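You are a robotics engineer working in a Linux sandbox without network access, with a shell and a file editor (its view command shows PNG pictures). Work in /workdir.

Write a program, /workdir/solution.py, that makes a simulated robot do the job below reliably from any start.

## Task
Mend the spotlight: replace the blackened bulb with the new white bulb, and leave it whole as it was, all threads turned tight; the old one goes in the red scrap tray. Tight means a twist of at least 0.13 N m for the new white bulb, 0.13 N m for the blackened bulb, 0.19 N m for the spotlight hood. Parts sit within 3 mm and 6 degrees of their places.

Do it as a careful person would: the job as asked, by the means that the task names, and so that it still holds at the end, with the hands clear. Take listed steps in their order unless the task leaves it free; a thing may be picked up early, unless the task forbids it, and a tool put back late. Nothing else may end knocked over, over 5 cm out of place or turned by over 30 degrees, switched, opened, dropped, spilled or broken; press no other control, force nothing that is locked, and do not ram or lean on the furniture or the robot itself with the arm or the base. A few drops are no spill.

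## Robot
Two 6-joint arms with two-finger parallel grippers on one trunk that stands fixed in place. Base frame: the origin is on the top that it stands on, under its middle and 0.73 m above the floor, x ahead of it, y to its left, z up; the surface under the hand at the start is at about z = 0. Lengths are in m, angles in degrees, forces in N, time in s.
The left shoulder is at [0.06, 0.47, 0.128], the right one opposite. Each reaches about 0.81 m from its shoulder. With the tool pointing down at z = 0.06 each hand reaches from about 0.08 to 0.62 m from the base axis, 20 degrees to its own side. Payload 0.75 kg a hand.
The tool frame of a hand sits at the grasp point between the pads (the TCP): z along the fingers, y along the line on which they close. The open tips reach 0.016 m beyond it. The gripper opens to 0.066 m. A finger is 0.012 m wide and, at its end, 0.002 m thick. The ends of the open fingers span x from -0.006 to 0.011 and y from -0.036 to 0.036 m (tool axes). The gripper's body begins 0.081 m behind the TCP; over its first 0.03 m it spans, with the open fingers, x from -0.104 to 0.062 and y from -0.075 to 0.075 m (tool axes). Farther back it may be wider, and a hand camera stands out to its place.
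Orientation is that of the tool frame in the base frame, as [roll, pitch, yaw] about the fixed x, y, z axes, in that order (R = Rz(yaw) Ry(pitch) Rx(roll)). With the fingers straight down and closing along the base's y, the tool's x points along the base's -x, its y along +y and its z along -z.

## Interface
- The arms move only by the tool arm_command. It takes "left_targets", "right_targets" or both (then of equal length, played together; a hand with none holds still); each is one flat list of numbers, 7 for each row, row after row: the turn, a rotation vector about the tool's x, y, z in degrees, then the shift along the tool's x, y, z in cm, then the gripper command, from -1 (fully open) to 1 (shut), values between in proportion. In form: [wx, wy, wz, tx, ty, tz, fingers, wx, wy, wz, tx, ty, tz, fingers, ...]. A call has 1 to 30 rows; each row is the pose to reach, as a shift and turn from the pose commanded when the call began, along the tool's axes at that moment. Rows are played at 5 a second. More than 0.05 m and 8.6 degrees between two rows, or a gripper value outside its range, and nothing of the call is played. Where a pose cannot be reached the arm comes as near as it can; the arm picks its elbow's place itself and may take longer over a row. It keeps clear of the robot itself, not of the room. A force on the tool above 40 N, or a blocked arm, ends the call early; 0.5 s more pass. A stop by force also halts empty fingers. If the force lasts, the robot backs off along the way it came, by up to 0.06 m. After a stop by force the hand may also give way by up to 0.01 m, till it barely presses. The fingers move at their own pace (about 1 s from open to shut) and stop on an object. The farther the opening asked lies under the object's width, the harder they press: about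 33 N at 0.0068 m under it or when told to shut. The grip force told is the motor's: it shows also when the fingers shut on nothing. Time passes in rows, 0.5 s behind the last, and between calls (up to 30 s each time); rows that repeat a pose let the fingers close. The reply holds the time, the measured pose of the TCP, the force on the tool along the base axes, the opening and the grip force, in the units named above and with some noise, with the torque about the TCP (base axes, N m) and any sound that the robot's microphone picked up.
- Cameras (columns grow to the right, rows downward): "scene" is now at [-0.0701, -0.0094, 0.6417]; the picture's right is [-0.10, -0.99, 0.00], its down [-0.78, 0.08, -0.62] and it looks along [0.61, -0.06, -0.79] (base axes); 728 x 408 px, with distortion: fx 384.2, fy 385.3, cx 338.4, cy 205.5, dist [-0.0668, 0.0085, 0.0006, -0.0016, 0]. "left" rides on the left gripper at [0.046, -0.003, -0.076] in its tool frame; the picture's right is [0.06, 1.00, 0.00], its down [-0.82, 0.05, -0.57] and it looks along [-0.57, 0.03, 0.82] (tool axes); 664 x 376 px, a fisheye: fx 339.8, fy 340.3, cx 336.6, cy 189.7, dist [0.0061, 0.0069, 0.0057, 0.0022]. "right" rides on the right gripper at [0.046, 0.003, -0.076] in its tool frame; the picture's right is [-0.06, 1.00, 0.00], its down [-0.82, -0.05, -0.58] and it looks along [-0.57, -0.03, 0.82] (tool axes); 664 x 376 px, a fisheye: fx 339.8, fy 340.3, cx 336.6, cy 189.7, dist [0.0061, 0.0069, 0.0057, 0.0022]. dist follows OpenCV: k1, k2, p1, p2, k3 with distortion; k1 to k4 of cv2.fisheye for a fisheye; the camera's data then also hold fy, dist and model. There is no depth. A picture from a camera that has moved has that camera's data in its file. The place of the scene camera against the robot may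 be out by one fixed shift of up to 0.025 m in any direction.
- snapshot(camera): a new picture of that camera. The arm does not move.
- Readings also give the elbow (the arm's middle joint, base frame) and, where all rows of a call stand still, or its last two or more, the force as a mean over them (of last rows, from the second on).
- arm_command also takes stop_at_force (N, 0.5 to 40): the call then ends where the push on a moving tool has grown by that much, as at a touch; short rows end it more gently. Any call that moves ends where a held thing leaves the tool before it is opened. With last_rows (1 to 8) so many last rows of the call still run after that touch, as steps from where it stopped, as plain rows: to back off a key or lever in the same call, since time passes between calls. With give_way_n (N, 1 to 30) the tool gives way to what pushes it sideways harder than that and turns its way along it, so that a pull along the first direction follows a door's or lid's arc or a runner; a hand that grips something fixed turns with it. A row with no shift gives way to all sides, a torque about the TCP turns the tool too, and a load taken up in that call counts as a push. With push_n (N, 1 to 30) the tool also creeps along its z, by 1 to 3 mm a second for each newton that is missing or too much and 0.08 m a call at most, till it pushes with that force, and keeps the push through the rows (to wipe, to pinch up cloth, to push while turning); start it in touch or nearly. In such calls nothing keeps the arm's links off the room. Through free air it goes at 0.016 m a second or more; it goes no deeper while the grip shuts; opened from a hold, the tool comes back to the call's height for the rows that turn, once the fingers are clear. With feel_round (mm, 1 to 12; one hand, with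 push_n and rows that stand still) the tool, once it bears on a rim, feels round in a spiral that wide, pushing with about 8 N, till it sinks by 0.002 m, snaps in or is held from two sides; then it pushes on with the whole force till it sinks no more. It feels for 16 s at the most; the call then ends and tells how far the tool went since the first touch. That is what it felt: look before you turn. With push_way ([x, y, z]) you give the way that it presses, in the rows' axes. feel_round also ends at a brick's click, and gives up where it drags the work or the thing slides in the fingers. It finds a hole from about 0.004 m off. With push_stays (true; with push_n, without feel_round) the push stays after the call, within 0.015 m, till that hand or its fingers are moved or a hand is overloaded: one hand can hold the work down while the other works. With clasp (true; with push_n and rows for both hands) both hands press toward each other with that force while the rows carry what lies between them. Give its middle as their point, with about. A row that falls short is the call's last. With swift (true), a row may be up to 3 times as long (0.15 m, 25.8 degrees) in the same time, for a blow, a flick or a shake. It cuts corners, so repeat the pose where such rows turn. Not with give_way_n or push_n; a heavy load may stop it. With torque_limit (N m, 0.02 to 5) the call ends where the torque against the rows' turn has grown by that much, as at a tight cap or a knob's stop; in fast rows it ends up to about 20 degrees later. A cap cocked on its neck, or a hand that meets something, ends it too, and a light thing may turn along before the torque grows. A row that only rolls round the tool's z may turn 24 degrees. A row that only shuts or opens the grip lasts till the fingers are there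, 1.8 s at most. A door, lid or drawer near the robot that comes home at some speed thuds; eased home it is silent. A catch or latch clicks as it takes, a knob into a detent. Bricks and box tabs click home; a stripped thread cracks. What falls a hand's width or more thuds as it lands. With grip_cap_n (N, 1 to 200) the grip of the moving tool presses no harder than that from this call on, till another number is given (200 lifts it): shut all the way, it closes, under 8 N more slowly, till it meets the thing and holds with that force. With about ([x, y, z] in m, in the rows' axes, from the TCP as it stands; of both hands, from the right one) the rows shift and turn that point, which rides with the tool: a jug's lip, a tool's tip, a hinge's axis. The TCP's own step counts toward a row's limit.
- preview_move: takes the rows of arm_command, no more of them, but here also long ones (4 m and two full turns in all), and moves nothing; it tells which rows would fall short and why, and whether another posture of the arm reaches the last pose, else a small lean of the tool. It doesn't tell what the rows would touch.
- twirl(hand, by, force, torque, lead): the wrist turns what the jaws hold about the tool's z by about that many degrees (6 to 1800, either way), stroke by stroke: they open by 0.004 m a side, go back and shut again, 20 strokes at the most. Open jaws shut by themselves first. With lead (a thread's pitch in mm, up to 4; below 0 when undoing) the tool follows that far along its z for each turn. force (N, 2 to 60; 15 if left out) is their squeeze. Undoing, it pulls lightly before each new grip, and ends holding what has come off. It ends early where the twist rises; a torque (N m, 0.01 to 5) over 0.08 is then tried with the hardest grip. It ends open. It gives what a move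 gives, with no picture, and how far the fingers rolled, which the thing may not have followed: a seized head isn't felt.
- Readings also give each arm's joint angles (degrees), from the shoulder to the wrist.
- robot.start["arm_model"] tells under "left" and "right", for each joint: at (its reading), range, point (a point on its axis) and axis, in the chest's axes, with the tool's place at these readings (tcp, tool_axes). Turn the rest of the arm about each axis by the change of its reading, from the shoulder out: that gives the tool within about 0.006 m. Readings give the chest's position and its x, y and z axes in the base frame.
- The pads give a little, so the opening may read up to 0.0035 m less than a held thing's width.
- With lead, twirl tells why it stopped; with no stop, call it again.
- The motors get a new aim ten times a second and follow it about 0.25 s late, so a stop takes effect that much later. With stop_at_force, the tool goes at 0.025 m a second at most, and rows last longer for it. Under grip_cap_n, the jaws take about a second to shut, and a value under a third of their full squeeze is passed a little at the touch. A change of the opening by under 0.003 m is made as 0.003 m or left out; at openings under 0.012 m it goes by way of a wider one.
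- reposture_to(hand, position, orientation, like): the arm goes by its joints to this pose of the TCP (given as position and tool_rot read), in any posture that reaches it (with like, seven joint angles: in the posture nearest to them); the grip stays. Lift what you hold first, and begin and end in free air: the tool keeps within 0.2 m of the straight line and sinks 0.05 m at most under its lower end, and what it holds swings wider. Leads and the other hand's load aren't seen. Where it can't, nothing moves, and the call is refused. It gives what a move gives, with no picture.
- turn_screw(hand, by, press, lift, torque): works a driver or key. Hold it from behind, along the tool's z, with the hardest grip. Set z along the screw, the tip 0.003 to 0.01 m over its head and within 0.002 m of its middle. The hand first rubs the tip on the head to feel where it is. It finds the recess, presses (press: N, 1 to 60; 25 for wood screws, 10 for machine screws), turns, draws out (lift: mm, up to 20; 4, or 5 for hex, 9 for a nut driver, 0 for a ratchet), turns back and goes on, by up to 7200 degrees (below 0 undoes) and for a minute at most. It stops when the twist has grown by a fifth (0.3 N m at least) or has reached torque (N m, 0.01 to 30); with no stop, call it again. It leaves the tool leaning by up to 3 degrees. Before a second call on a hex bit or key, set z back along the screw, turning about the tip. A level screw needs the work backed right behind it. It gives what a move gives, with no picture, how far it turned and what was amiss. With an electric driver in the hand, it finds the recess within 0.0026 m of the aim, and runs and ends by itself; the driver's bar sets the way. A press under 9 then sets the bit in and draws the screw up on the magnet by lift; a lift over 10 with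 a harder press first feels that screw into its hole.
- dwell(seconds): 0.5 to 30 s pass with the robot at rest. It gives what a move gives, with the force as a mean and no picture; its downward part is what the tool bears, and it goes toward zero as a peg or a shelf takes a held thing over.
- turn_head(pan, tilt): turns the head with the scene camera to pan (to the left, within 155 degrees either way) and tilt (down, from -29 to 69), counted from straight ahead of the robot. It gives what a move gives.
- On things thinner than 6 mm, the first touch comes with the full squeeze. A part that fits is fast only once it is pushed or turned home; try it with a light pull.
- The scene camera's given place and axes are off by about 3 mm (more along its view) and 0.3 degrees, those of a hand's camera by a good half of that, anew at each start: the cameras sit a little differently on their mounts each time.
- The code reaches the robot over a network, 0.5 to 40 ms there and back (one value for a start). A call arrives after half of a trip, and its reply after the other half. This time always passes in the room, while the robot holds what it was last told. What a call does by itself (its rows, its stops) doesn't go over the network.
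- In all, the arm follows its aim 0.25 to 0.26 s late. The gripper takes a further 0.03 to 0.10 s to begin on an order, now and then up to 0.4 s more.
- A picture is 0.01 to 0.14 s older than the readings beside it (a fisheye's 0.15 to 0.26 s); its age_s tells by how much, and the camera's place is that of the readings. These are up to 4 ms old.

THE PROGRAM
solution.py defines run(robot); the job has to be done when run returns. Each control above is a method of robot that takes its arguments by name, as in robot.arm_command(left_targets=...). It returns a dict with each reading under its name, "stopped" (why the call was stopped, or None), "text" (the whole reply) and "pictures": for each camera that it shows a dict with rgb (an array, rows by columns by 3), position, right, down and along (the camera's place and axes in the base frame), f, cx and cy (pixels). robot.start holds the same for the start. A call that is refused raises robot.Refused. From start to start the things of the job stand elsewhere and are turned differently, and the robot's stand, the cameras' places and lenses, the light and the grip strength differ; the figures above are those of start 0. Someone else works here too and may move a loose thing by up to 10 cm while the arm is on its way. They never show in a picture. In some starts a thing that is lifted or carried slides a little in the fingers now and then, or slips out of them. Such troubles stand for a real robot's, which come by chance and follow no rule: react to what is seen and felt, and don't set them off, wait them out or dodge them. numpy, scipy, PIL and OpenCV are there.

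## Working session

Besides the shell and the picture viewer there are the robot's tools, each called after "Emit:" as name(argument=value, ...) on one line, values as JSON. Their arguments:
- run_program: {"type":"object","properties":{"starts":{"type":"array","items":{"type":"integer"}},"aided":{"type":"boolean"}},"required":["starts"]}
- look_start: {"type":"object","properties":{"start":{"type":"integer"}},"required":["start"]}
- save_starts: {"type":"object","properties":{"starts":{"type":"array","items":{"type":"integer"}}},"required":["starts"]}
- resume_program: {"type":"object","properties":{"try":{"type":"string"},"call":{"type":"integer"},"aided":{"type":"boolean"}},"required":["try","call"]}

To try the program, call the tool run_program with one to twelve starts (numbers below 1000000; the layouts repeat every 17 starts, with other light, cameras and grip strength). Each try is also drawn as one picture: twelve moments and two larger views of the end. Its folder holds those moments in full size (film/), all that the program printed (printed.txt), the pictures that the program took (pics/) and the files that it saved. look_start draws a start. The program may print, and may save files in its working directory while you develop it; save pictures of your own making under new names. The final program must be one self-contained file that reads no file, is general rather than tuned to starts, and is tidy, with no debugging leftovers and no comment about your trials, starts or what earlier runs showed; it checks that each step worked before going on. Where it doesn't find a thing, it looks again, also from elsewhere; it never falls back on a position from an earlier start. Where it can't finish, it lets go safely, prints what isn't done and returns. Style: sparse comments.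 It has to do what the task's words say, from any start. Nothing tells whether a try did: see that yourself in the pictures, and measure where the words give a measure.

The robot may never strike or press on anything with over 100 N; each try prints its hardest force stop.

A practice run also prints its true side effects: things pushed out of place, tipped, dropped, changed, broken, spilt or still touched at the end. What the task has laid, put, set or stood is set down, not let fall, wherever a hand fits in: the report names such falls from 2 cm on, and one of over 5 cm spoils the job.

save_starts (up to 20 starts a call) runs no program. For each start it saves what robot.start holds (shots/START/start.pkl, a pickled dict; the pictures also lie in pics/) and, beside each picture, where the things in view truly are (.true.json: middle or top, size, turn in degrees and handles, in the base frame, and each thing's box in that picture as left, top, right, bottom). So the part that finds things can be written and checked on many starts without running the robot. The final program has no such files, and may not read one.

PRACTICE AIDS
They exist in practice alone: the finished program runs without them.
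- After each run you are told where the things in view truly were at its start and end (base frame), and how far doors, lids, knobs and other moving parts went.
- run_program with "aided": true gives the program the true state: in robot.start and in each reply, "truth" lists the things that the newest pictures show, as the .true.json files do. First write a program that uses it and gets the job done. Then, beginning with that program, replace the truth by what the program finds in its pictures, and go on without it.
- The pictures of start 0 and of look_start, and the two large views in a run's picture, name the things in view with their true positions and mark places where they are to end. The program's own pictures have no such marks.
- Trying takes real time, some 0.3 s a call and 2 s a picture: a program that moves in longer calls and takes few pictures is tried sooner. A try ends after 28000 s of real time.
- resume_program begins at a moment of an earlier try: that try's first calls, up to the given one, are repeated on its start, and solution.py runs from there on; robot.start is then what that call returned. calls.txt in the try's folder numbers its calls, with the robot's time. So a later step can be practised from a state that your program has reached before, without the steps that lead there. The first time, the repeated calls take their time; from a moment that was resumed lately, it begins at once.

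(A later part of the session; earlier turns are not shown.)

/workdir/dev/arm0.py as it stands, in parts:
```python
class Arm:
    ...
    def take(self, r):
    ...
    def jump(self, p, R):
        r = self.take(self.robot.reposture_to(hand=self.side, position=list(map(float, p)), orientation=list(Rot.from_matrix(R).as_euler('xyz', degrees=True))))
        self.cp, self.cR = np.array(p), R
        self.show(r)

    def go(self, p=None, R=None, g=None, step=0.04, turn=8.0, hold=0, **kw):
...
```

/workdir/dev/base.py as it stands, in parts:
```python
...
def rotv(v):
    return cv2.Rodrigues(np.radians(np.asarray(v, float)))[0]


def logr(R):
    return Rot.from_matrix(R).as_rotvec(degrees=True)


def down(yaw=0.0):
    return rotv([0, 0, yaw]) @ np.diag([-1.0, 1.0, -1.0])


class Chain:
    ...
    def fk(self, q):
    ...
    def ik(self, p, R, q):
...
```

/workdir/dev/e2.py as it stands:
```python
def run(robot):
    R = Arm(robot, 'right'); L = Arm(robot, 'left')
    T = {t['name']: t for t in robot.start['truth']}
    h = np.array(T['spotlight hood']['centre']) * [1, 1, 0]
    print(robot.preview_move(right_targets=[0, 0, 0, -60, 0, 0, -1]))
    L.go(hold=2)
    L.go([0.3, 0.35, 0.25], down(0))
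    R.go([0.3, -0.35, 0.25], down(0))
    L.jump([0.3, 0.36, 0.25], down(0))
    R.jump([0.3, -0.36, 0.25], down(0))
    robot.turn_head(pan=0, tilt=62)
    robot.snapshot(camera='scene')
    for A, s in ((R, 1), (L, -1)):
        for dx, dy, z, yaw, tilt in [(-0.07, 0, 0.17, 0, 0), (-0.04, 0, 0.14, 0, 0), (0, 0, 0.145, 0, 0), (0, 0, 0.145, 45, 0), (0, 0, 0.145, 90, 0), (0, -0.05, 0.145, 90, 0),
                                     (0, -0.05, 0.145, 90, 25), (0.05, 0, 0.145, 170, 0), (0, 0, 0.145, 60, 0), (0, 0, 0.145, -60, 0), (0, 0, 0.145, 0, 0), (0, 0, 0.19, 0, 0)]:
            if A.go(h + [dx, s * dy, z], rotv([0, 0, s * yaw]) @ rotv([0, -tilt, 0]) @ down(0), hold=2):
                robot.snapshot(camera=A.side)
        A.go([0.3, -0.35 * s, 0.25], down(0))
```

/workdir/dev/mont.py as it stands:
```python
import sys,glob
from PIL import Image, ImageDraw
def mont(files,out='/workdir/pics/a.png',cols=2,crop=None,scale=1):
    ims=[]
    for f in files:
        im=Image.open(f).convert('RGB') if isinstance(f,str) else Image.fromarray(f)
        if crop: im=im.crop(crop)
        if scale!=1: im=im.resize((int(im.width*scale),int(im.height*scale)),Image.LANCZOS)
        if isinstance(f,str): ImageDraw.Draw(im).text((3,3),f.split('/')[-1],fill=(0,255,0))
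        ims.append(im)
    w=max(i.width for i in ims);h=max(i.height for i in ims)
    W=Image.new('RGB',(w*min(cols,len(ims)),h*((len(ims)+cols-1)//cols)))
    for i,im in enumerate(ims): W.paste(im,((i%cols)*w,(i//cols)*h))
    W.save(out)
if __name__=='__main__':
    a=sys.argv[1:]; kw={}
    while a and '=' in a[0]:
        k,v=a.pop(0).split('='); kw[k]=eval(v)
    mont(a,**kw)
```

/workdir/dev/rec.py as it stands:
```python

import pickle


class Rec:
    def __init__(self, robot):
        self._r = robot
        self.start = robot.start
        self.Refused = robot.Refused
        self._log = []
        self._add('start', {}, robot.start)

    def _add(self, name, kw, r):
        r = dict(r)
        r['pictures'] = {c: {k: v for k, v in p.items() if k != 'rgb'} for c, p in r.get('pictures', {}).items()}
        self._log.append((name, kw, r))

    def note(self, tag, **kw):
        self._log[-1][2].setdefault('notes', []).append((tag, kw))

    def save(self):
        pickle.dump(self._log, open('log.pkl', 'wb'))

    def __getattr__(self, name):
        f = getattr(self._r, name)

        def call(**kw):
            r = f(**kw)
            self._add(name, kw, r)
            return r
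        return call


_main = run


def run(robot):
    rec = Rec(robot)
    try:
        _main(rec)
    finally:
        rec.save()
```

View /workdir/pics/a.png

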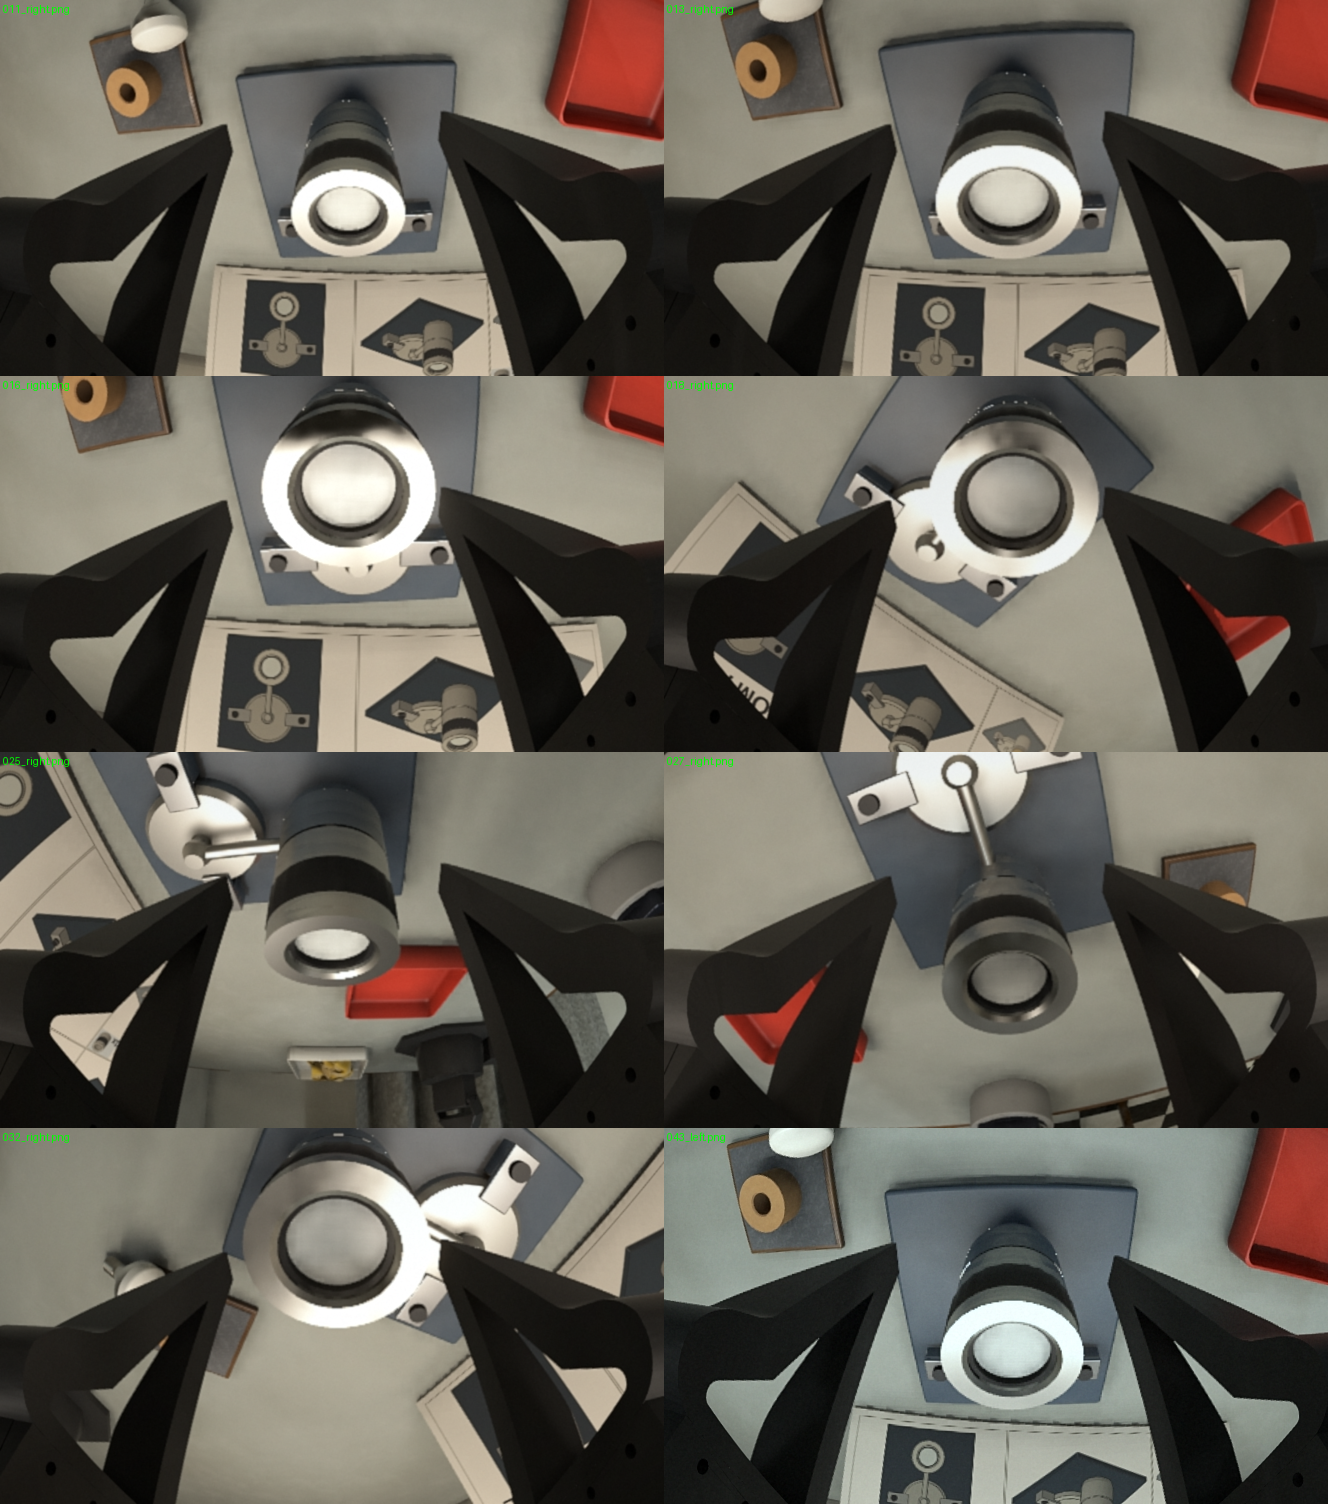

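```bash
cd /workdir; cat > dev/cam.py <<'EOF'


class View:
    """One picture with its camera: R holds the picture's right, down and along as columns."""

    def __init__(self, pic):
        self.rgb = np.ascontiguousarray(pic['rgb'])
        self.p = np.array(pic['position'], float)
        self.R = Rot.from_matrix(np.array([pic['right'], pic['down'], pic['along']]).T).as_matrix()
        self.f = np.array([pic['f'], pic.get('fy', pic['f'])])
        self.c = np.array([pic['cx'], pic['cy']])
        self.dist = np.array(pic.get('dist', [0] * 5), float)
        self.fisheye = pic.get('model') == 'fisheye'

    def pixels(self, v):
        x, y, z = np.moveaxis(v, -1, 0)
        k = self.dist
        if self.fisheye:
            r = np.maximum(np.hypot(x, y), 1e-12)
            a = np.arctan2(r, z)
            s = a * a
            gain = a * (1 + s * (k[0] + s * (k[1] + s * (k[2] + s * k[3])))) / r
            u, w = x * gain, y * gain
        else:
            z = np.maximum(z, 1e-3)
            x, y = x / z, y / z
            s = x * x + y * y
            gain = 1 + s * (k[0] + s * (k[1] + s * k[4]))
            u = x * gain + 2 * k[2] * x * y + k[3] * (s + 2 * x * x)
            w = y * gain + k[2] * (s + 2 * y * y) + 2 * k[3] * x * y
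        return np.stack([u, w], -1) * self.f + self.c

    def project(self, points):
        return self.pixels((np.asarray(points) - self.p) @ self.R)

    def rays(self, uv):
        uv = np.asarray(uv, float)
        d = (uv - self.c) / self.f
        if self.fisheye:
            r = np.maximum(np.linalg.norm(d, axis=-1, keepdims=True), 1e-12)
            a, k = r, self.dist
            for _ in range(8):
                s = a * a
                a = r / (1 + s * (k[0] + s * (k[1] + s * (k[2] + s * k[3]))))
            v = np.concatenate([d / r * np.sin(a), np.cos(a)], -1)
        else:
            v = np.concatenate([d, np.ones_like(d[..., :1])], -1)
            for _ in range(10):
                v[..., :2] += (uv - self.pixels(v)) / self.f
            v /= np.linalg.norm(v, axis=-1, keepdims=True)
        return v @ self.R.T

    def on_level(self, uv, z):
        d = self.rays(uv)
        return self.p + d * (z - self.p[2]) / d[..., 2:]
EOF
cat > dev/tools.py <<'EOF'
import json,glob,pickle,sys,os
import numpy as np, cv2
from PIL import Image
sys.path.insert(0,'/workdir/dev')
from mont import mont
np.set_printoptions(precision=4,suppress=True,linewidth=170)
def loadpic(f):
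    d=json.load(open(f.replace('.png','.json'))); d['rgb']=np.array(Image.open(f).convert('RGB')); return d
def pics(run,cam=''):
    r=glob.glob(f'/workdir/runs/{run}*')[0]
    return sorted(glob.glob(f'{r}/pics/*{cam}.png'),key=lambda f:(int(os.path.basename(f).split('_')[0]),f))
def log(run):
    r=glob.glob(f'/workdir/runs/{run}*')[0]
    L=pickle.load(open(r+'/log.pkl','rb'))
    fs=[f for f in pics(run) if not os.path.basename(f).startswith('000')]
    k=0
    for i,(n,kw,rep) in enumerate(L):
        if n=='snapshot':
            if k<len(fs): rep['file']=fs[k]
            k+=1
    return L
def dots(v,sets,scale=2,crop=None,img=None):
    im=cv2.resize(v.rgb if img is None else img,None,fx=scale,fy=scale,interpolation=cv2.INTER_CUBIC)
    cols=[(255,0,0),(0,255,0),(0,160,255),(255,255,0),(255,0,255),(0,255,255)]
    for i,P in enumerate(sets):
        P=np.asarray(P)
        if len(P)==0: continue
        uv=v.project(P) if P.shape[-1]==3 else P
        for u in uv.reshape(-1,2):
            x,y=np.round((u+0.5)*scale-0.5)
            if 0<=x<im.shape[1] and 0<=y<im.shape[0]: im[int(y):int(y)+2,int(x):int(x)+2]=cols[i%6]
    if crop is not None:
        x0,y0,x1,y1=[max(0,int(c*scale)) for c in crop]; im=im[y0:y1,x0:x1]
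    return im
def circ(c,r,n=60):
    a=np.linspace(0,2*np.pi,n,endpoint=False); return np.array(c)+r*np.c_[np.cos(a),np.sin(a),0*a]
def rect(w,h,z,n=30):
    t=np.linspace(-1,1,n); o=np.ones(n)
    return np.vstack([np.c_[t*w/2,o*h/2,o*z],np.c_[t*w/2,-o*h/2,o*z],np.c_[o*w/2,t*h/2,o*z],np.c_[-o*w/2,t*h/2,o*z]])
EOF
cat > dev/a1.py <<'EOF'
from tools import *
exec(open('/workdir/dev/base.py').read()+open('/workdir/dev/cam.py').read())
out=[]
for n in ['009','011','027','043']:
    f=[f for f in pics('004') if f'/{n}_' in f[-16:]][0]
    v=View(loadpic(f)); R=rotv([0,0,-86]); c=np.array([.333,-.043,0])
    out.append(dots(v,[c+rect(.16,.19,0.0)@R.T,c+rect(.16,.19,0.01)@R.T,circ([.288,-.046,.111],.0285)],crop=(160,0,520,290)))
mont(out)
EOF
python3 dev/a1.py
```

```text
(no output)
```

View /workdir/pics/a.png

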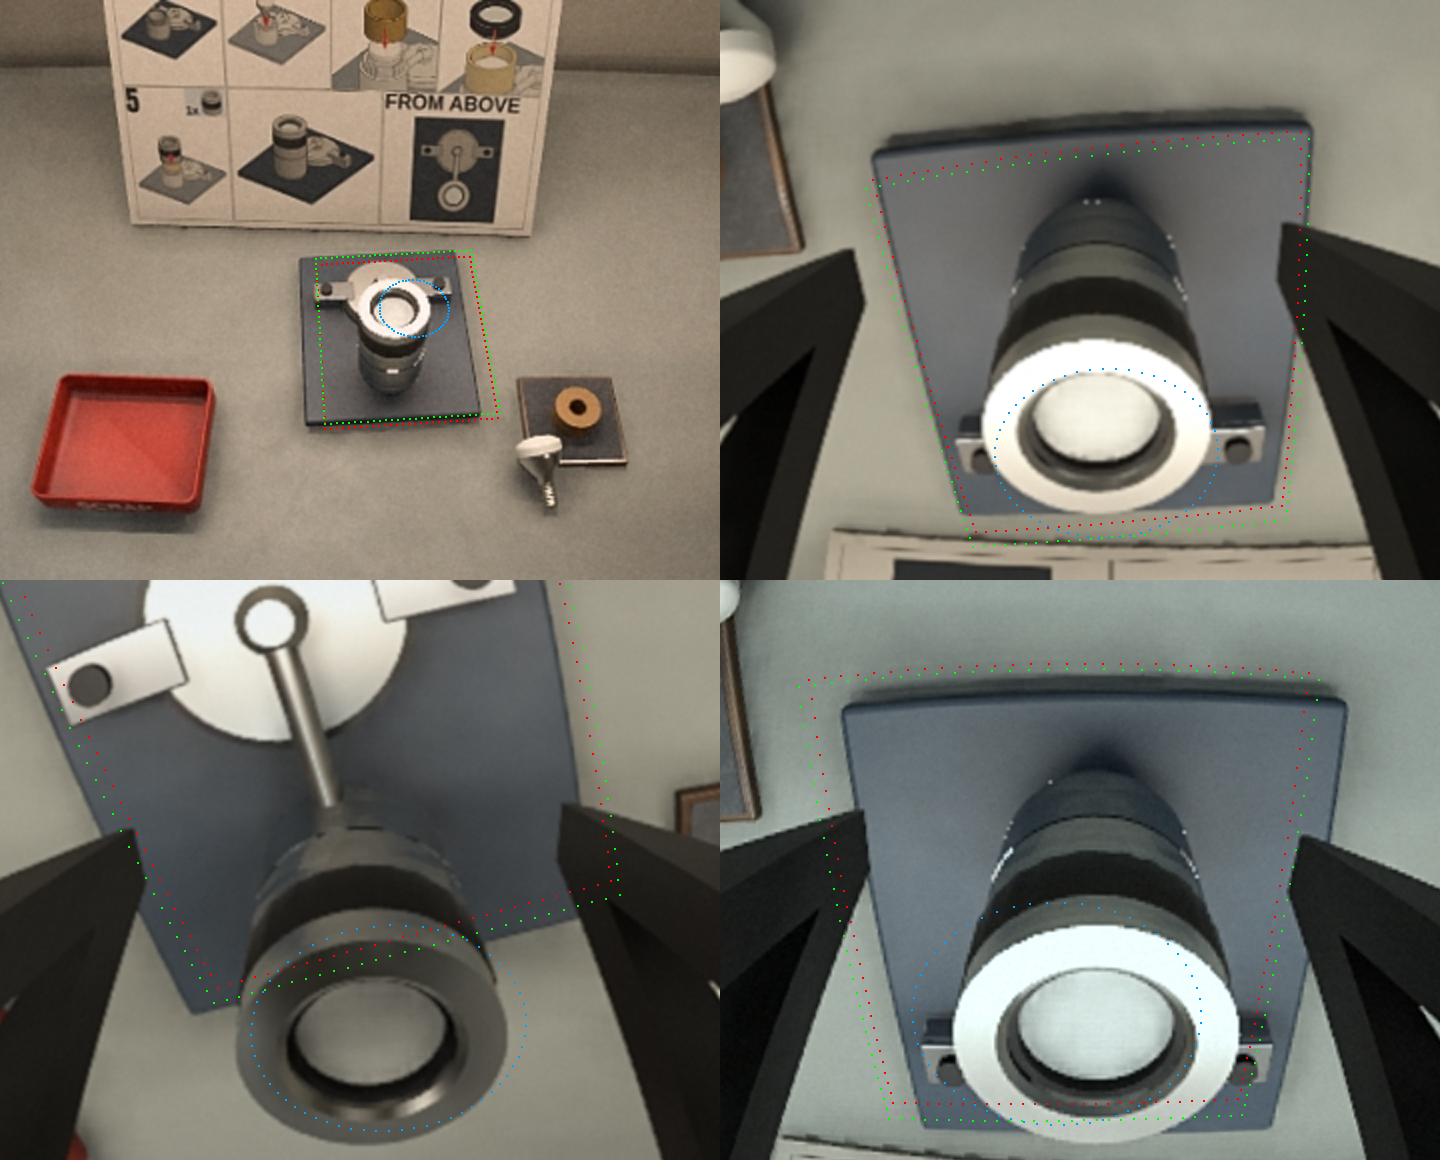

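```bash
cd /workdir; cat > dev/fit0.py <<'EOF'
from scipy.optimize import least_squares
def sample(img,uv):
    uv=uv.astype(np.float32)
    return cv2.remap(img,uv[...,0],uv[...,1],cv2.INTER_CUBIC,borderMode=cv2.BORDER_REPLICATE)
FING=[np.array([(0,190),(62,190),(232,116),(240,152),(178,376),(0,376)]),np.array([(664,160),(600,165),(436,104),(432,144),(515,376),(664,376)])]
FINGL=[np.array([(0,160),(62,160),(236,106),(244,146),(165,376),(0,376)]),np.array([(664,195),(610,195),(446,118),(438,158),(500,376),(664,376)])]
def fmask(side):
    m=np.zeros((376,664),np.uint8)
    for p in (FING if side=='right' else FINGL): cv2.fillPoly(m,[p.astype(np.int32)],1)
    return cv2.dilate(m,np.ones((9,9),np.uint8))
def ringpts(c,r,n):
    a=np.linspace(0,2*np.pi,n,endpoint=False); N=np.c_[np.cos(a),np.sin(a),0*a]
    return np.array(c)+r*N,N
def platepts(w,h,z,n=30):
    t=np.linspace(-.93,.93,n); o=np.ones(n)
    P=np.vstack([np.c_[t*w/2,o*h/2,o*z],np.c_[t*w/2,-o*h/2,o*z],np.c_[o*w/2,t*h/2,o*z],np.c_[-o*w/2,t*h/2,o*z]])
    N=np.repeat([[0,1,0],[0,-1,0],[1,0,0],[-1,0,0]],n,0)
    return P,N.astype(float)
def hidden(P,eye,c,r,z0,z1):
    out=np.zeros(len(P),bool)
    for z in np.linspace(z0,z1,8):
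        s=(z-P[:,2])/(eye[2]-P[:,2]); Q=P+(eye-P)*s[:,None]
        out|=(s>0.01)&(np.linalg.norm(Q[:,:2]-c,axis=1)<r)
    return out
def search(v,g,P,N,pol,reach,mask):
    uv=v.project(P); T=np.cross(Z,N); t=v.project(P+1e-4*T)-uv; n=np.c_[t[:,1],-t[:,0]]; n/=np.linalg.norm(n,axis=1)[:,None]
    n*=np.sign(((v.project(P+1e-4*N)-uv)*n).sum(1))[:,None]
    s=np.arange(-reach-1,reach+1.01,0.25)
    prof=sample(g,uv[:,None]+s[None,:,None]*n[:,None])
    d=prof[:,4:]-prof[:,:-4]; s=s[2:-2]
    d=np.where(pol[:,None]==0,np.abs(d),d*pol[:,None])
    k=(d*np.exp(-0.5*(s/reach)**2)).argmax(1); st=d[np.arange(len(k)),k]
    q=uv+s[k][:,None]*n
    H,W=g.shape; ok=(q[:,0]>2)&(q[:,0]<W-3)&(q[:,1]>2)&(q[:,1]<H-3)&(st>4)&(k>0)&(k<len(s)-1)
    qi=np.clip(q.round().astype(int),0,[W-1,H-1]); ok&=mask[qi[:,1],qi[:,0]]==0
    return q,n,ok
EOF
cat > dev/a2.py <<'EOF'
from tools import *
exec(open('/workdir/dev/base.py').read()+open('/workdir/dev/cam.py').read()+open('/workdir/dev/fit0.py').read())
import copy
L=log('004')
RL=rotv([0,0,4]); c=np.array([.333,-.043,0])
names=['pz','hx','hz','hr','hri','sx','sy','sz','sr','pw','ph']
D=np.array([.008,-.045,.111,.0285,.0195,.04,.062,.034,.0065,.19,.16])
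def model(D):
    pz,hx,hz,hr,hri,sx,sy,sz,sr,pw,ph=D
    parts=[(*platepts(pw,ph,pz),1),(*ringpts([hx,0,hz],hr,60),-1),(*ringpts([hx,0,hz],hri,40),1),(*ringpts([sx,sy,sz],sr,12),1),(*ringpts([sx,-sy,sz],sr,12),1)]
    P=np.vstack([p[0] for p in parts])@RL.T+c;N=np.vstack([p[1] for p in parts])@RL.T
    return P,N,np.concatenate([[p[2]]*len(p[0]) for p in parts]),np.concatenate([[i]*len(p[0]) for i,p in enumerate(parts)])
def moved(v,x):
    w=copy.copy(v); w.p=v.p+x[:3]/1000; w.R=rotv(x[3:])@v.R; return w
def vis(P,N,ids,eye):
    ok=~hidden(P,eye,np.array([.288,-.046]),.031,.02,.111)
    ok&=~((ids==0)&(((eye-P)*N).sum(1)>0.03))
    ok&=~((ids>=3)&(((eye-P)*N).sum(1)>0.0))
    for s in (1,-1): ok&=~((ids==0)&hidden(P,eye,(RL@[.04,s*.06,0]+c)[:2],.02,.01,.03))
    return ok
V=[];obs=[];xs=[]
for i,(n,kw,r) in enumerate(L):
    if n=='snapshot' and kw['camera']!='scene':
        v=View(loadpic(r['file'])); v.side=kw['camera']; v.read=L[i-1][2]; v.g=cv2.GaussianBlur(v.rgb[...,0].astype(np.float32),(0,0),0.8); v.m=fmask(v.side)
        P,N,pol,ids=model(D); ok=vis(P,N,ids,v.p)&(ids<3)
        gb=cv2.GaussianBlur(np.log(v.g+20),(0,0),2.5); gx=cv2.Sobel(gb,-1,1,0)*(1-v.m); gy=cv2.Sobel(gb,-1,0,1)*(1-v.m)
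        uv=v.project(P[ok]); nn=v.project(P[ok]+1e-4*N[ok])-uv; nn*=(pol[ok]/np.linalg.norm(nn,axis=1))[:,None]
        sh=np.mgrid[-40:41:2,-40:41:2].reshape(2,-1).T; q=uv[None]+sh[:,None]
        sc=np.clip(sample(gx,q)*nn[:,0]+sample(gy,q)*nn[:,1],-.2,.4).sum(1); b=sh[sc.argmax()]
        x=np.r_[0,0,0,v.R@np.degrees([b[1]/340,-b[0]/340,0])]
        V.append(v); xs.append(x)
for reach in [14,10,8,6,4,3,3,2,2]:
    obs=[]
    for k,v in enumerate(V):
        P,N,pol,ids=model(D); w=moved(v,xs[k]); q,n,ok=search(w,v.g,P,N,pol,reach,v.m); ok&=vis(P,N,ids,w.p); obs.append((q,n,ok))
        xs[k]=least_squares(lambda x:np.r_[((moved(v,x).project(P)-q)*n).sum(1)[ok],x[:3]/10,x[3:]/5],xs[k],loss='cauchy',f_scale=reach/4).x
    if reach<=6:
        def res(z):
            D1=D.copy(); D1[:9]+=z[:9]/1000; P=model(D1)[0]
            return np.concatenate([((moved(v,x).project(P)-q)*n).sum(1)[ok] for v,x,(q,n,ok) in zip(V,z[9:].reshape(-1,6),obs)])
        s=least_squares(res,np.r_[np.zeros(9),np.ravel(xs)],loss='cauchy',f_scale=reach/4,max_nfev=12); D[:9]+=s.x[:9]/1000; xs=list(s.x[9:].reshape(-1,6)); print(dict(zip(names,(D*1000).round(2).tolist())),np.median(np.abs(s.fun)))
out=[]
for v,x,(q,n,ok) in zip(V,xs,obs):
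    w=moved(v,x); p=np.array(v.read[v.side+'_position']); pt=w.p+rotv(x[3:])@(p-v.p)
    print(v.side,v.read[v.side+'_joint angles'],'dp',(1000*(pt-p)).round(1),'dR',x[3:].round(2))
    out.append(dots(w,[model(D)[0][ok],q[ok]],crop=(160,0,520,290)))
mont([out[i] for i in (0,3,6,7)])
EOF
python3 dev/a2.py
```

```text
{'pz': 8.84, 'hx': -44.22, 'hz': 109.88, 'hr': 29.25, 'hri': 20.3, 'sx': 54.59, 'sy': 69.26, 'sz': 16.21, 'sr': 7.93, 'pw': 190.0, 'ph': 160.0} 0.24413485033043003
{'pz': 11.4, 'hx': -43.31, 'hz': 110.6, 'hr': 29.7, 'hri': 20.63, 'sx': 59.32, 'sy': 64.04, 'sz': 12.94, 'sr': 15.46, 'pw': 190.0, 'ph': 160.0} 0.13999274266493578
{'pz': 15.87, 'hx': -43.68, 'hz': 115.45, 'hr': 29.67, 'hri': 20.67, 'sx': 59.47, 'sy': 49.57, 'sz': 17.85, 'sr': 29.85, 'pw': 190.0, 'ph': 160.0} 0.18522290535384275
{'pz': 13.97, 'hx': -44.45, 'hz': 114.72, 'hr': 29.36, 'hri': 20.48, 'sx': 65.64, 'sy': 52.3, 'sz': 15.62, 'sr': 27.19, 'pw': 190.0, 'ph': 160.0} 0.18806051678563257
{'pz': 24.11, 'hx': -44.68, 'hz': 125.23, 'hr': 29.26, 'hri': 20.42, 'sx': 65.92, 'sy': 51.52, 'sz': 25.0, 'sr': 28.26, 'pw': 190.0, 'ph': 160.0} 0.17091859172853568
{'pz': -171.84, 'hx': -44.82, 'hz': -70.35, 'hr': 29.16, 'hri': 20.36, 'sx': 62.76, 'sy': 48.1, 'sz': -171.16, 'sr': 31.73, 'pw': 190.0, 'ph': 160.0} 0.1595426923502433
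right [69.2, 19.2, 0.0, 76.1, 0.1, 85.6, 69.0] dp [   3.7    0.6 -179. ] dR [-1.21 -1.77  2.41]
right [66.0, 21.9, 0.0, 77.1, 0.2, 81.4, 65.8] dp [   3.     0.7 -179.4] dR [-1.34 -1.72  2.54]
right [61.6, 25.8, 0.0, 71.0, 0.2, 84.2, 61.5] dp [   2.7    0.5 -179.4] dR [-1.48 -1.63  2.42]
right [61.6, 25.8, 0.0, 70.9, 0.2, 84.3, 16.7] dp [   2.2   -0.3 -179.5] dR [-1.36 -1.45  2.46]
right [61.6, 25.9, 0.0, 70.8, 0.2, 84.4, -28.2] dp [   2.9   -1.3 -179.3] dR [-1.45 -1.17  2.45]
right [58.5, 17.9, 0.0, 84.4, 0.2, 79.7, -31.4] dp [   3.1   -1.5 -179.6] dR [-1.29 -1.05  2.64]
right [52.0, 6.3, 0.0, 103.9, 18.5, 53.2, -47.2] dp [   0.2   -2.4 -182.8] dR [-1.51 -1.35  3.17]
right [56.6, 31.5, 0.0, 61.3, 0.2, 88.2, -113.2] dp [  -3.6   -1.4 -178.2] dR [-2.17 -3.49  1.26]
right [61.6, 27.3, 0.0, 70.1, 0.0, 84.7, 1.5] dp [   2.4   -0.8 -179.5] dR [-1.42 -1.28  2.51]
right [61.7, 27.0, 0.0, 70.7, 0.1, 84.5, 121.4] dp [   5.8   -0.  -177.1] dR [-1.84 -0.89  3.08]
right [61.7, 27.0, 0.0, 70.6, 0.1, 84.4, 61.6] dp [   2.7    0.5 -179.8] dR [-1.46 -1.59  2.47]
right [61.7, 26.9, 0.0, 62.8, 0.1, 92.6, 61.6] dp [   2.8    0.2 -179.7] dR [-1.45 -1.63  2.09]
left [73.1, 42.8, 0.0, 36.7, 0.1, 101.4, 72.9] dp [  -5.6   -6.5 -179.6] dR [-2.18  0.97 -0.99]
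left [70.0, 44.7, 0.0, 38.4, 0.1, 97.6, 70.2] dp [  -5.    -6.7 -180. ] dR [-2.21  0.82 -0.97]
left [64.2, 36.6, 0.0, 54.8, -0.1, 90.9, -25.8] dp [  -5.4   -4.9 -180.9] dR [-2.34  0.3  -0.83]
left [59.2, 20.4, 0.0, 84.5, 14.8, 56.5, -36.9] dp [  -2.5   -3.6 -178.1] dR [-2.17 -0.24 -0.07]
```

View /workdir/pics/a.png

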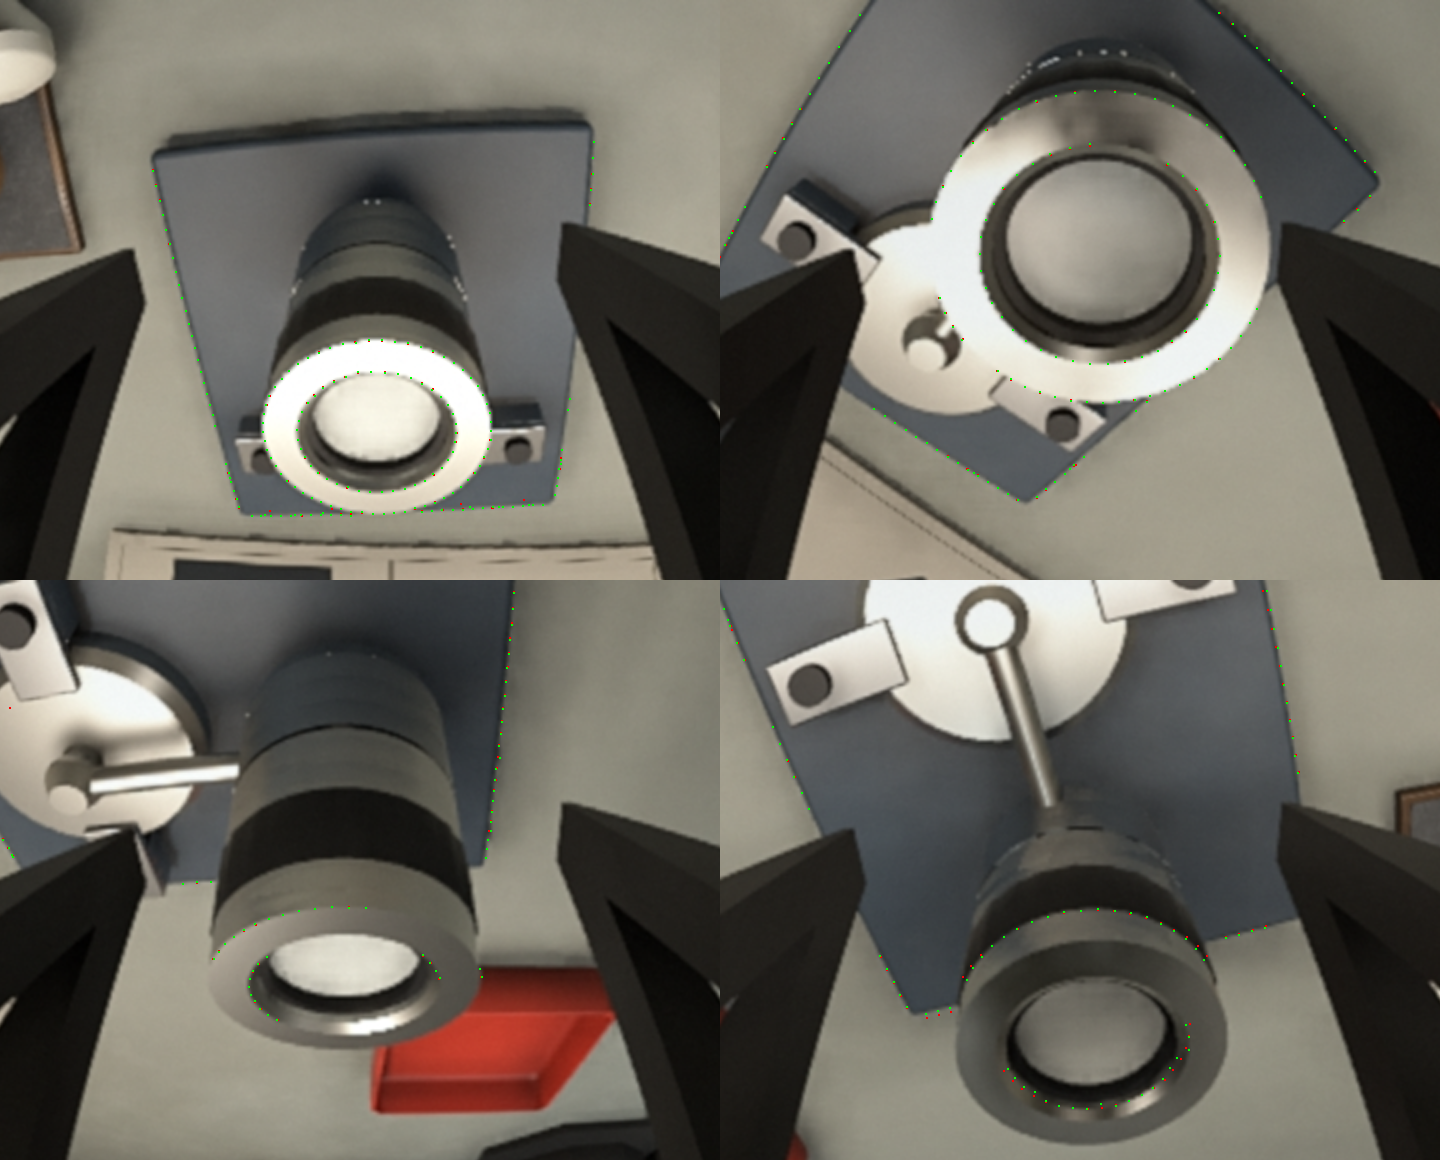

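```bash
cd /workdir; cat > dev/e3.py <<'EOF'

def run(robot):
    R = Arm(robot, 'right'); L = Arm(robot, 'left')
    L.jump([0.3, 0.36, 0.25], down(0))
    R.jump([0.25, -0.1, 0.2], down(30))
    def jd(tag):
        qc = R.chain.ik(R.cp, R.cR, R.q); q = R.chain.ik(R.p, R.R, R.q)
        J = R.chain.fk(q)[2]
        print('   ', tag, 't', R.r['t'], 'dq', (q - q0).round(2), 'e', (qc - q).round(2), 'tau', (J.T @ np.r_[R.f, R.r['right_wrist_torque']]).round(2))
    R.show = lambda r: None
    q0 = R.chain.ik(R.cp, R.cR, R.q)
    jd('jump')
    for s in (4, 0, 0.2, 0.4, 0.6, 0.8, 1.0, 1.3, 1.6, 2.0, 2.5, 2.6, 2.7, 2.5, 2.2, 1.8, 1.4, 1, 0.5, 0, -0.5):
        p, Rr = R.chain.fk(q0 + s)[:2]
        R.go(p, Rr); jd(s)
    for i in range(6):
        R.take(robot.dwell(seconds=1 if i < 3 else 8)); jd('dwell')
    for amp, dec in ((2.0, 0.75), (1.5, 0.85)):
      for pre in (3, -3):
        R.go(*R.chain.fk(q0 + pre)[:2]); R.go(*R.chain.fk(q0)[:2]); jd('pre')
        rows = []
        for k in range(14):
            p, Rr = R.chain.fk(q0 + amp * (-dec) ** k * np.array([.5, .7, 1, .5, .5, .3]))[:2]
            rows += [*logr(R.cR.T @ Rr), *(100 * R.cR.T @ (p - R.cp)), -1] * 2
        rows += [0] * 6 + [-1]
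        R.take(robot.arm_command(right_targets=list(map(float, rows)))); jd('dither')
    for pos in ([0.3, -0.35, 0.1], [0.2, -0.22, 0.1], [0.3, 0.0, 0.17]):
        R.go([pos[0], pos[1], 0.18]); R.go(pos)
        q0 = R.chain.ik(R.cp, R.cR, R.q)
        for s in (-3, 0, 2.5, 0):
            R.go(*R.chain.fk(q0 + s)[:2], hold=1); jd(s)
    R.go([0.25, -0.3, 0.2], down(-60))
    for g in (-1, -0.6, -0.3, 0, 0.5, 1):
        R.go(g=g); print(g, R.w, R.r['right_grip_force']); robot.snapshot(camera='right')
EOF
cat dev/base.py dev/arm0.py dev/e3.py dev/rec.py > solution.py
```

```text
(no output)
```

Emit:
run_program(starts=[0], aided=true)

```text
start 0: the program ran to its end; ended at 109 s after 72 calls; force stops 0; side effects: none; picture: runs/005_start0/film.png
truly, at the start (base frame, m): swivel spotlight middle [0.333, -0.043, 0.034], turned -86.0 degrees; frosted lens middle [0.288, -0.046, 0.099], turned -86.0 degrees; new white bulb middle [0.183, -0.178, 0.019], turned -165.0 degrees; spotlight hood middle [0.288, -0.046, 0.086], turned -86.0 degrees; dud tray top [0.21, 0.185, 0.004], turned -92.0 degrees; bulb board middle [0.242, -0.212, 0.015], turned -88.0 degrees; red scrap tray middle [0.21, 0.185, 0.015], turned -92.0 degrees; leaflet middle [0.56, 0.01, 0.133], turned -91.0 degrees
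truly, at the end (base frame, m): swivel spotlight middle [0.333, -0.043, 0.034], turned -86.0 degrees; frosted lens middle [0.288, -0.046, 0.099], turned -86.0 degrees; new white bulb middle [0.183, -0.178, 0.019], turned -165.0 degrees; spotlight hood middle [0.288, -0.046, 0.086], turned -86.0 degrees; dud tray top [0.21, 0.185, 0.004], turned -92.0 degrees; bulb board middle [0.242, -0.212, 0.015], turned -88.0 degrees; red scrap tray middle [0.21, 0.185, 0.015], turned -92.0 degrees; yellow napkin middle [0.287, 0.592, 0.023], its own corners [[0.274, 0.602, 0.007], [0.323, 0.527, 0.005], [0.292, 0.556, 0.046], [0.3, 0.644, 0.005]], 15% lying open; white linen tub middle [0.3, 0.595, 0.015], turned -90.0 degrees; leaflet middle [0.56, 0.01, 0.133], turned -91.0 degrees
 0.39  0.26 -0.25 -0.49 -0.06] e [-0.13 -0.39 -0.26  0.25  0.49  0.06] tau [-0.03  0.07  0.05 -0.05 -0.07  0.01]
    dither t 64.3 dq [ 0.06  0.86  0.57  0.01 -0.13  0.15] e [-0.06 -0.86 -0.57 -0.01  0.13 -0.15] tau [ 0.45 -0.23 -0.73  0.24 -0.39  0.02]
    pre t 66.2 dq [ 0.09  1.75  1.05  0.24 -0.22  0.05] e [-0.09 -1.75 -1.05 -0.24  0.22 -0.05] tau [ 0.06  0.95  0.49  0.08 -0.12 -0.  ]
    dither t 72.5 dq [ 0.1   0.91  0.4  -0.07  0.04  0.2 ] e [-0.1  -0.91 -0.4   0.07 -0.04 -0.2 ] tau [-0.16  0.36 -0.06 -0.06 -0.19  0.02]
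    pre t 74.4 dq [-0.1   0.28  0.07 -0.22 -0.33  0.01] e [ 0.1  -0.28 -0.07  0.22  0.33 -0.01] tau [-0.04 -0.56 -0.47 -0.05 -0.1  -0.01]
    dither t 80.7 dq [ 0.08  0.66  0.73 -0.04 -0.17  0.08] e [-0.08 -0.66 -0.73  0.04  0.17 -0.08] tau [-0.08  0.07  0.63 -0.    0.38  0.02]
    -3 t 84.6 dq [-2.88 -1.76 -2.76 -2.87 -2.25 -2.86] e [-0.12 -1.24 -0.24 -0.13 -0.75 -0.14] tau [-0.12  0.66  0.59 -0.02  0.12  0.02]
    0 t 85.7 dq [-0.43  0.22 -0.03 -0.22 -0.21 -0.43] e [ 0.43 -0.22  0.03  0.22  0.21  0.43] tau [ 0.01 -0.22 -0.38 -0.06 -0.17 -0.02]
    2.5 t 86.6 dq [2.19 2.38 2.73 2.37 1.92 2.1 ] e [ 0.31  0.12 -0.23  0.13  0.58  0.4 ] tau [-0.18 -0.35 -0.32 -0.14 -0.03  0.02]
    0 t 87.5 dq [-0.16  1.    1.2   0.43 -0.17 -0.05] e [ 0.16 -1.   -1.2  -0.43  0.17  0.05] tau [-0.06  0.6   0.51  0.03  0.05  0.02]
    -3 t 91.0 dq [-2.48 -1.6  -2.45 -3.05 -2.75 -2.59] e [-0.52 -1.4  -0.55  0.05 -0.25 -0.41] tau [0.16 0.51 0.39 0.16 0.01 0.02]
    0 t 92.2 dq [ 0.16  0.3  -0.17 -0.15 -0.16  0.03] e [-0.16 -0.3   0.17  0.15  0.16 -0.03] tau [ 0.07 -0.36 -0.3  -0.07 -0.05 -0.06]
    2.5 t 93.1 dq [2.59 2.81 2.38 2.45 2.15 2.49] e [-0.09 -0.31  0.12  0.05  0.35  0.01] tau [-0.   -0.27 -0.39 -0.03 -0.16  0.  ]
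    0 t 94.0 dq [0.48 1.37 0.66 0.08 0.03 0.32] e [-0.48 -1.37 -0.66 -0.08 -0.03 -0.32] tau [0.34 0.55 0.52 0.32 0.04 0.04]
    -3 t 97.7 dq [-3.14 -0.94 -2.69 -2.94 -2.77 -3.  ] e [ 0.14 -2.06 -0.31 -0.06 -0.23  0.  ] tau [ 0.7   0.14 -0.64  0.29 -0.81 -0.03]
    0 t 98.8 dq [ 0.06  0.89 -0.84 -0.31  0.38  0.02] e [-0.06 -0.89  0.84  0.31 -0.38 -0.02] tau [-0.15 -0.91 -0.72 -0.1  -0.26 -0.03]
    2.5 t 99.9 dq [2.5  2.84 2.68 2.27 2.32 2.47] e [-0.   -0.34 -0.18  0.23  0.18  0.03] tau [-0.35 -0.52 -0.64 -0.16 -0.37  0.06]
    0 t 101.0 dq [-0.04  2.31  0.36  0.07  0.39 -0.07] e [ 0.04 -2.31 -0.35 -0.07 -0.39  0.07] tau [-0.05  0.29 -0.69  0.   -0.91  0.02]
-1 0.066 0.1
-0.6 0.053 0.1
-0.3 0.0431 0.1
0 0.0329 0.2
0.5 0.017 0.0
1 0.0 26.4
```

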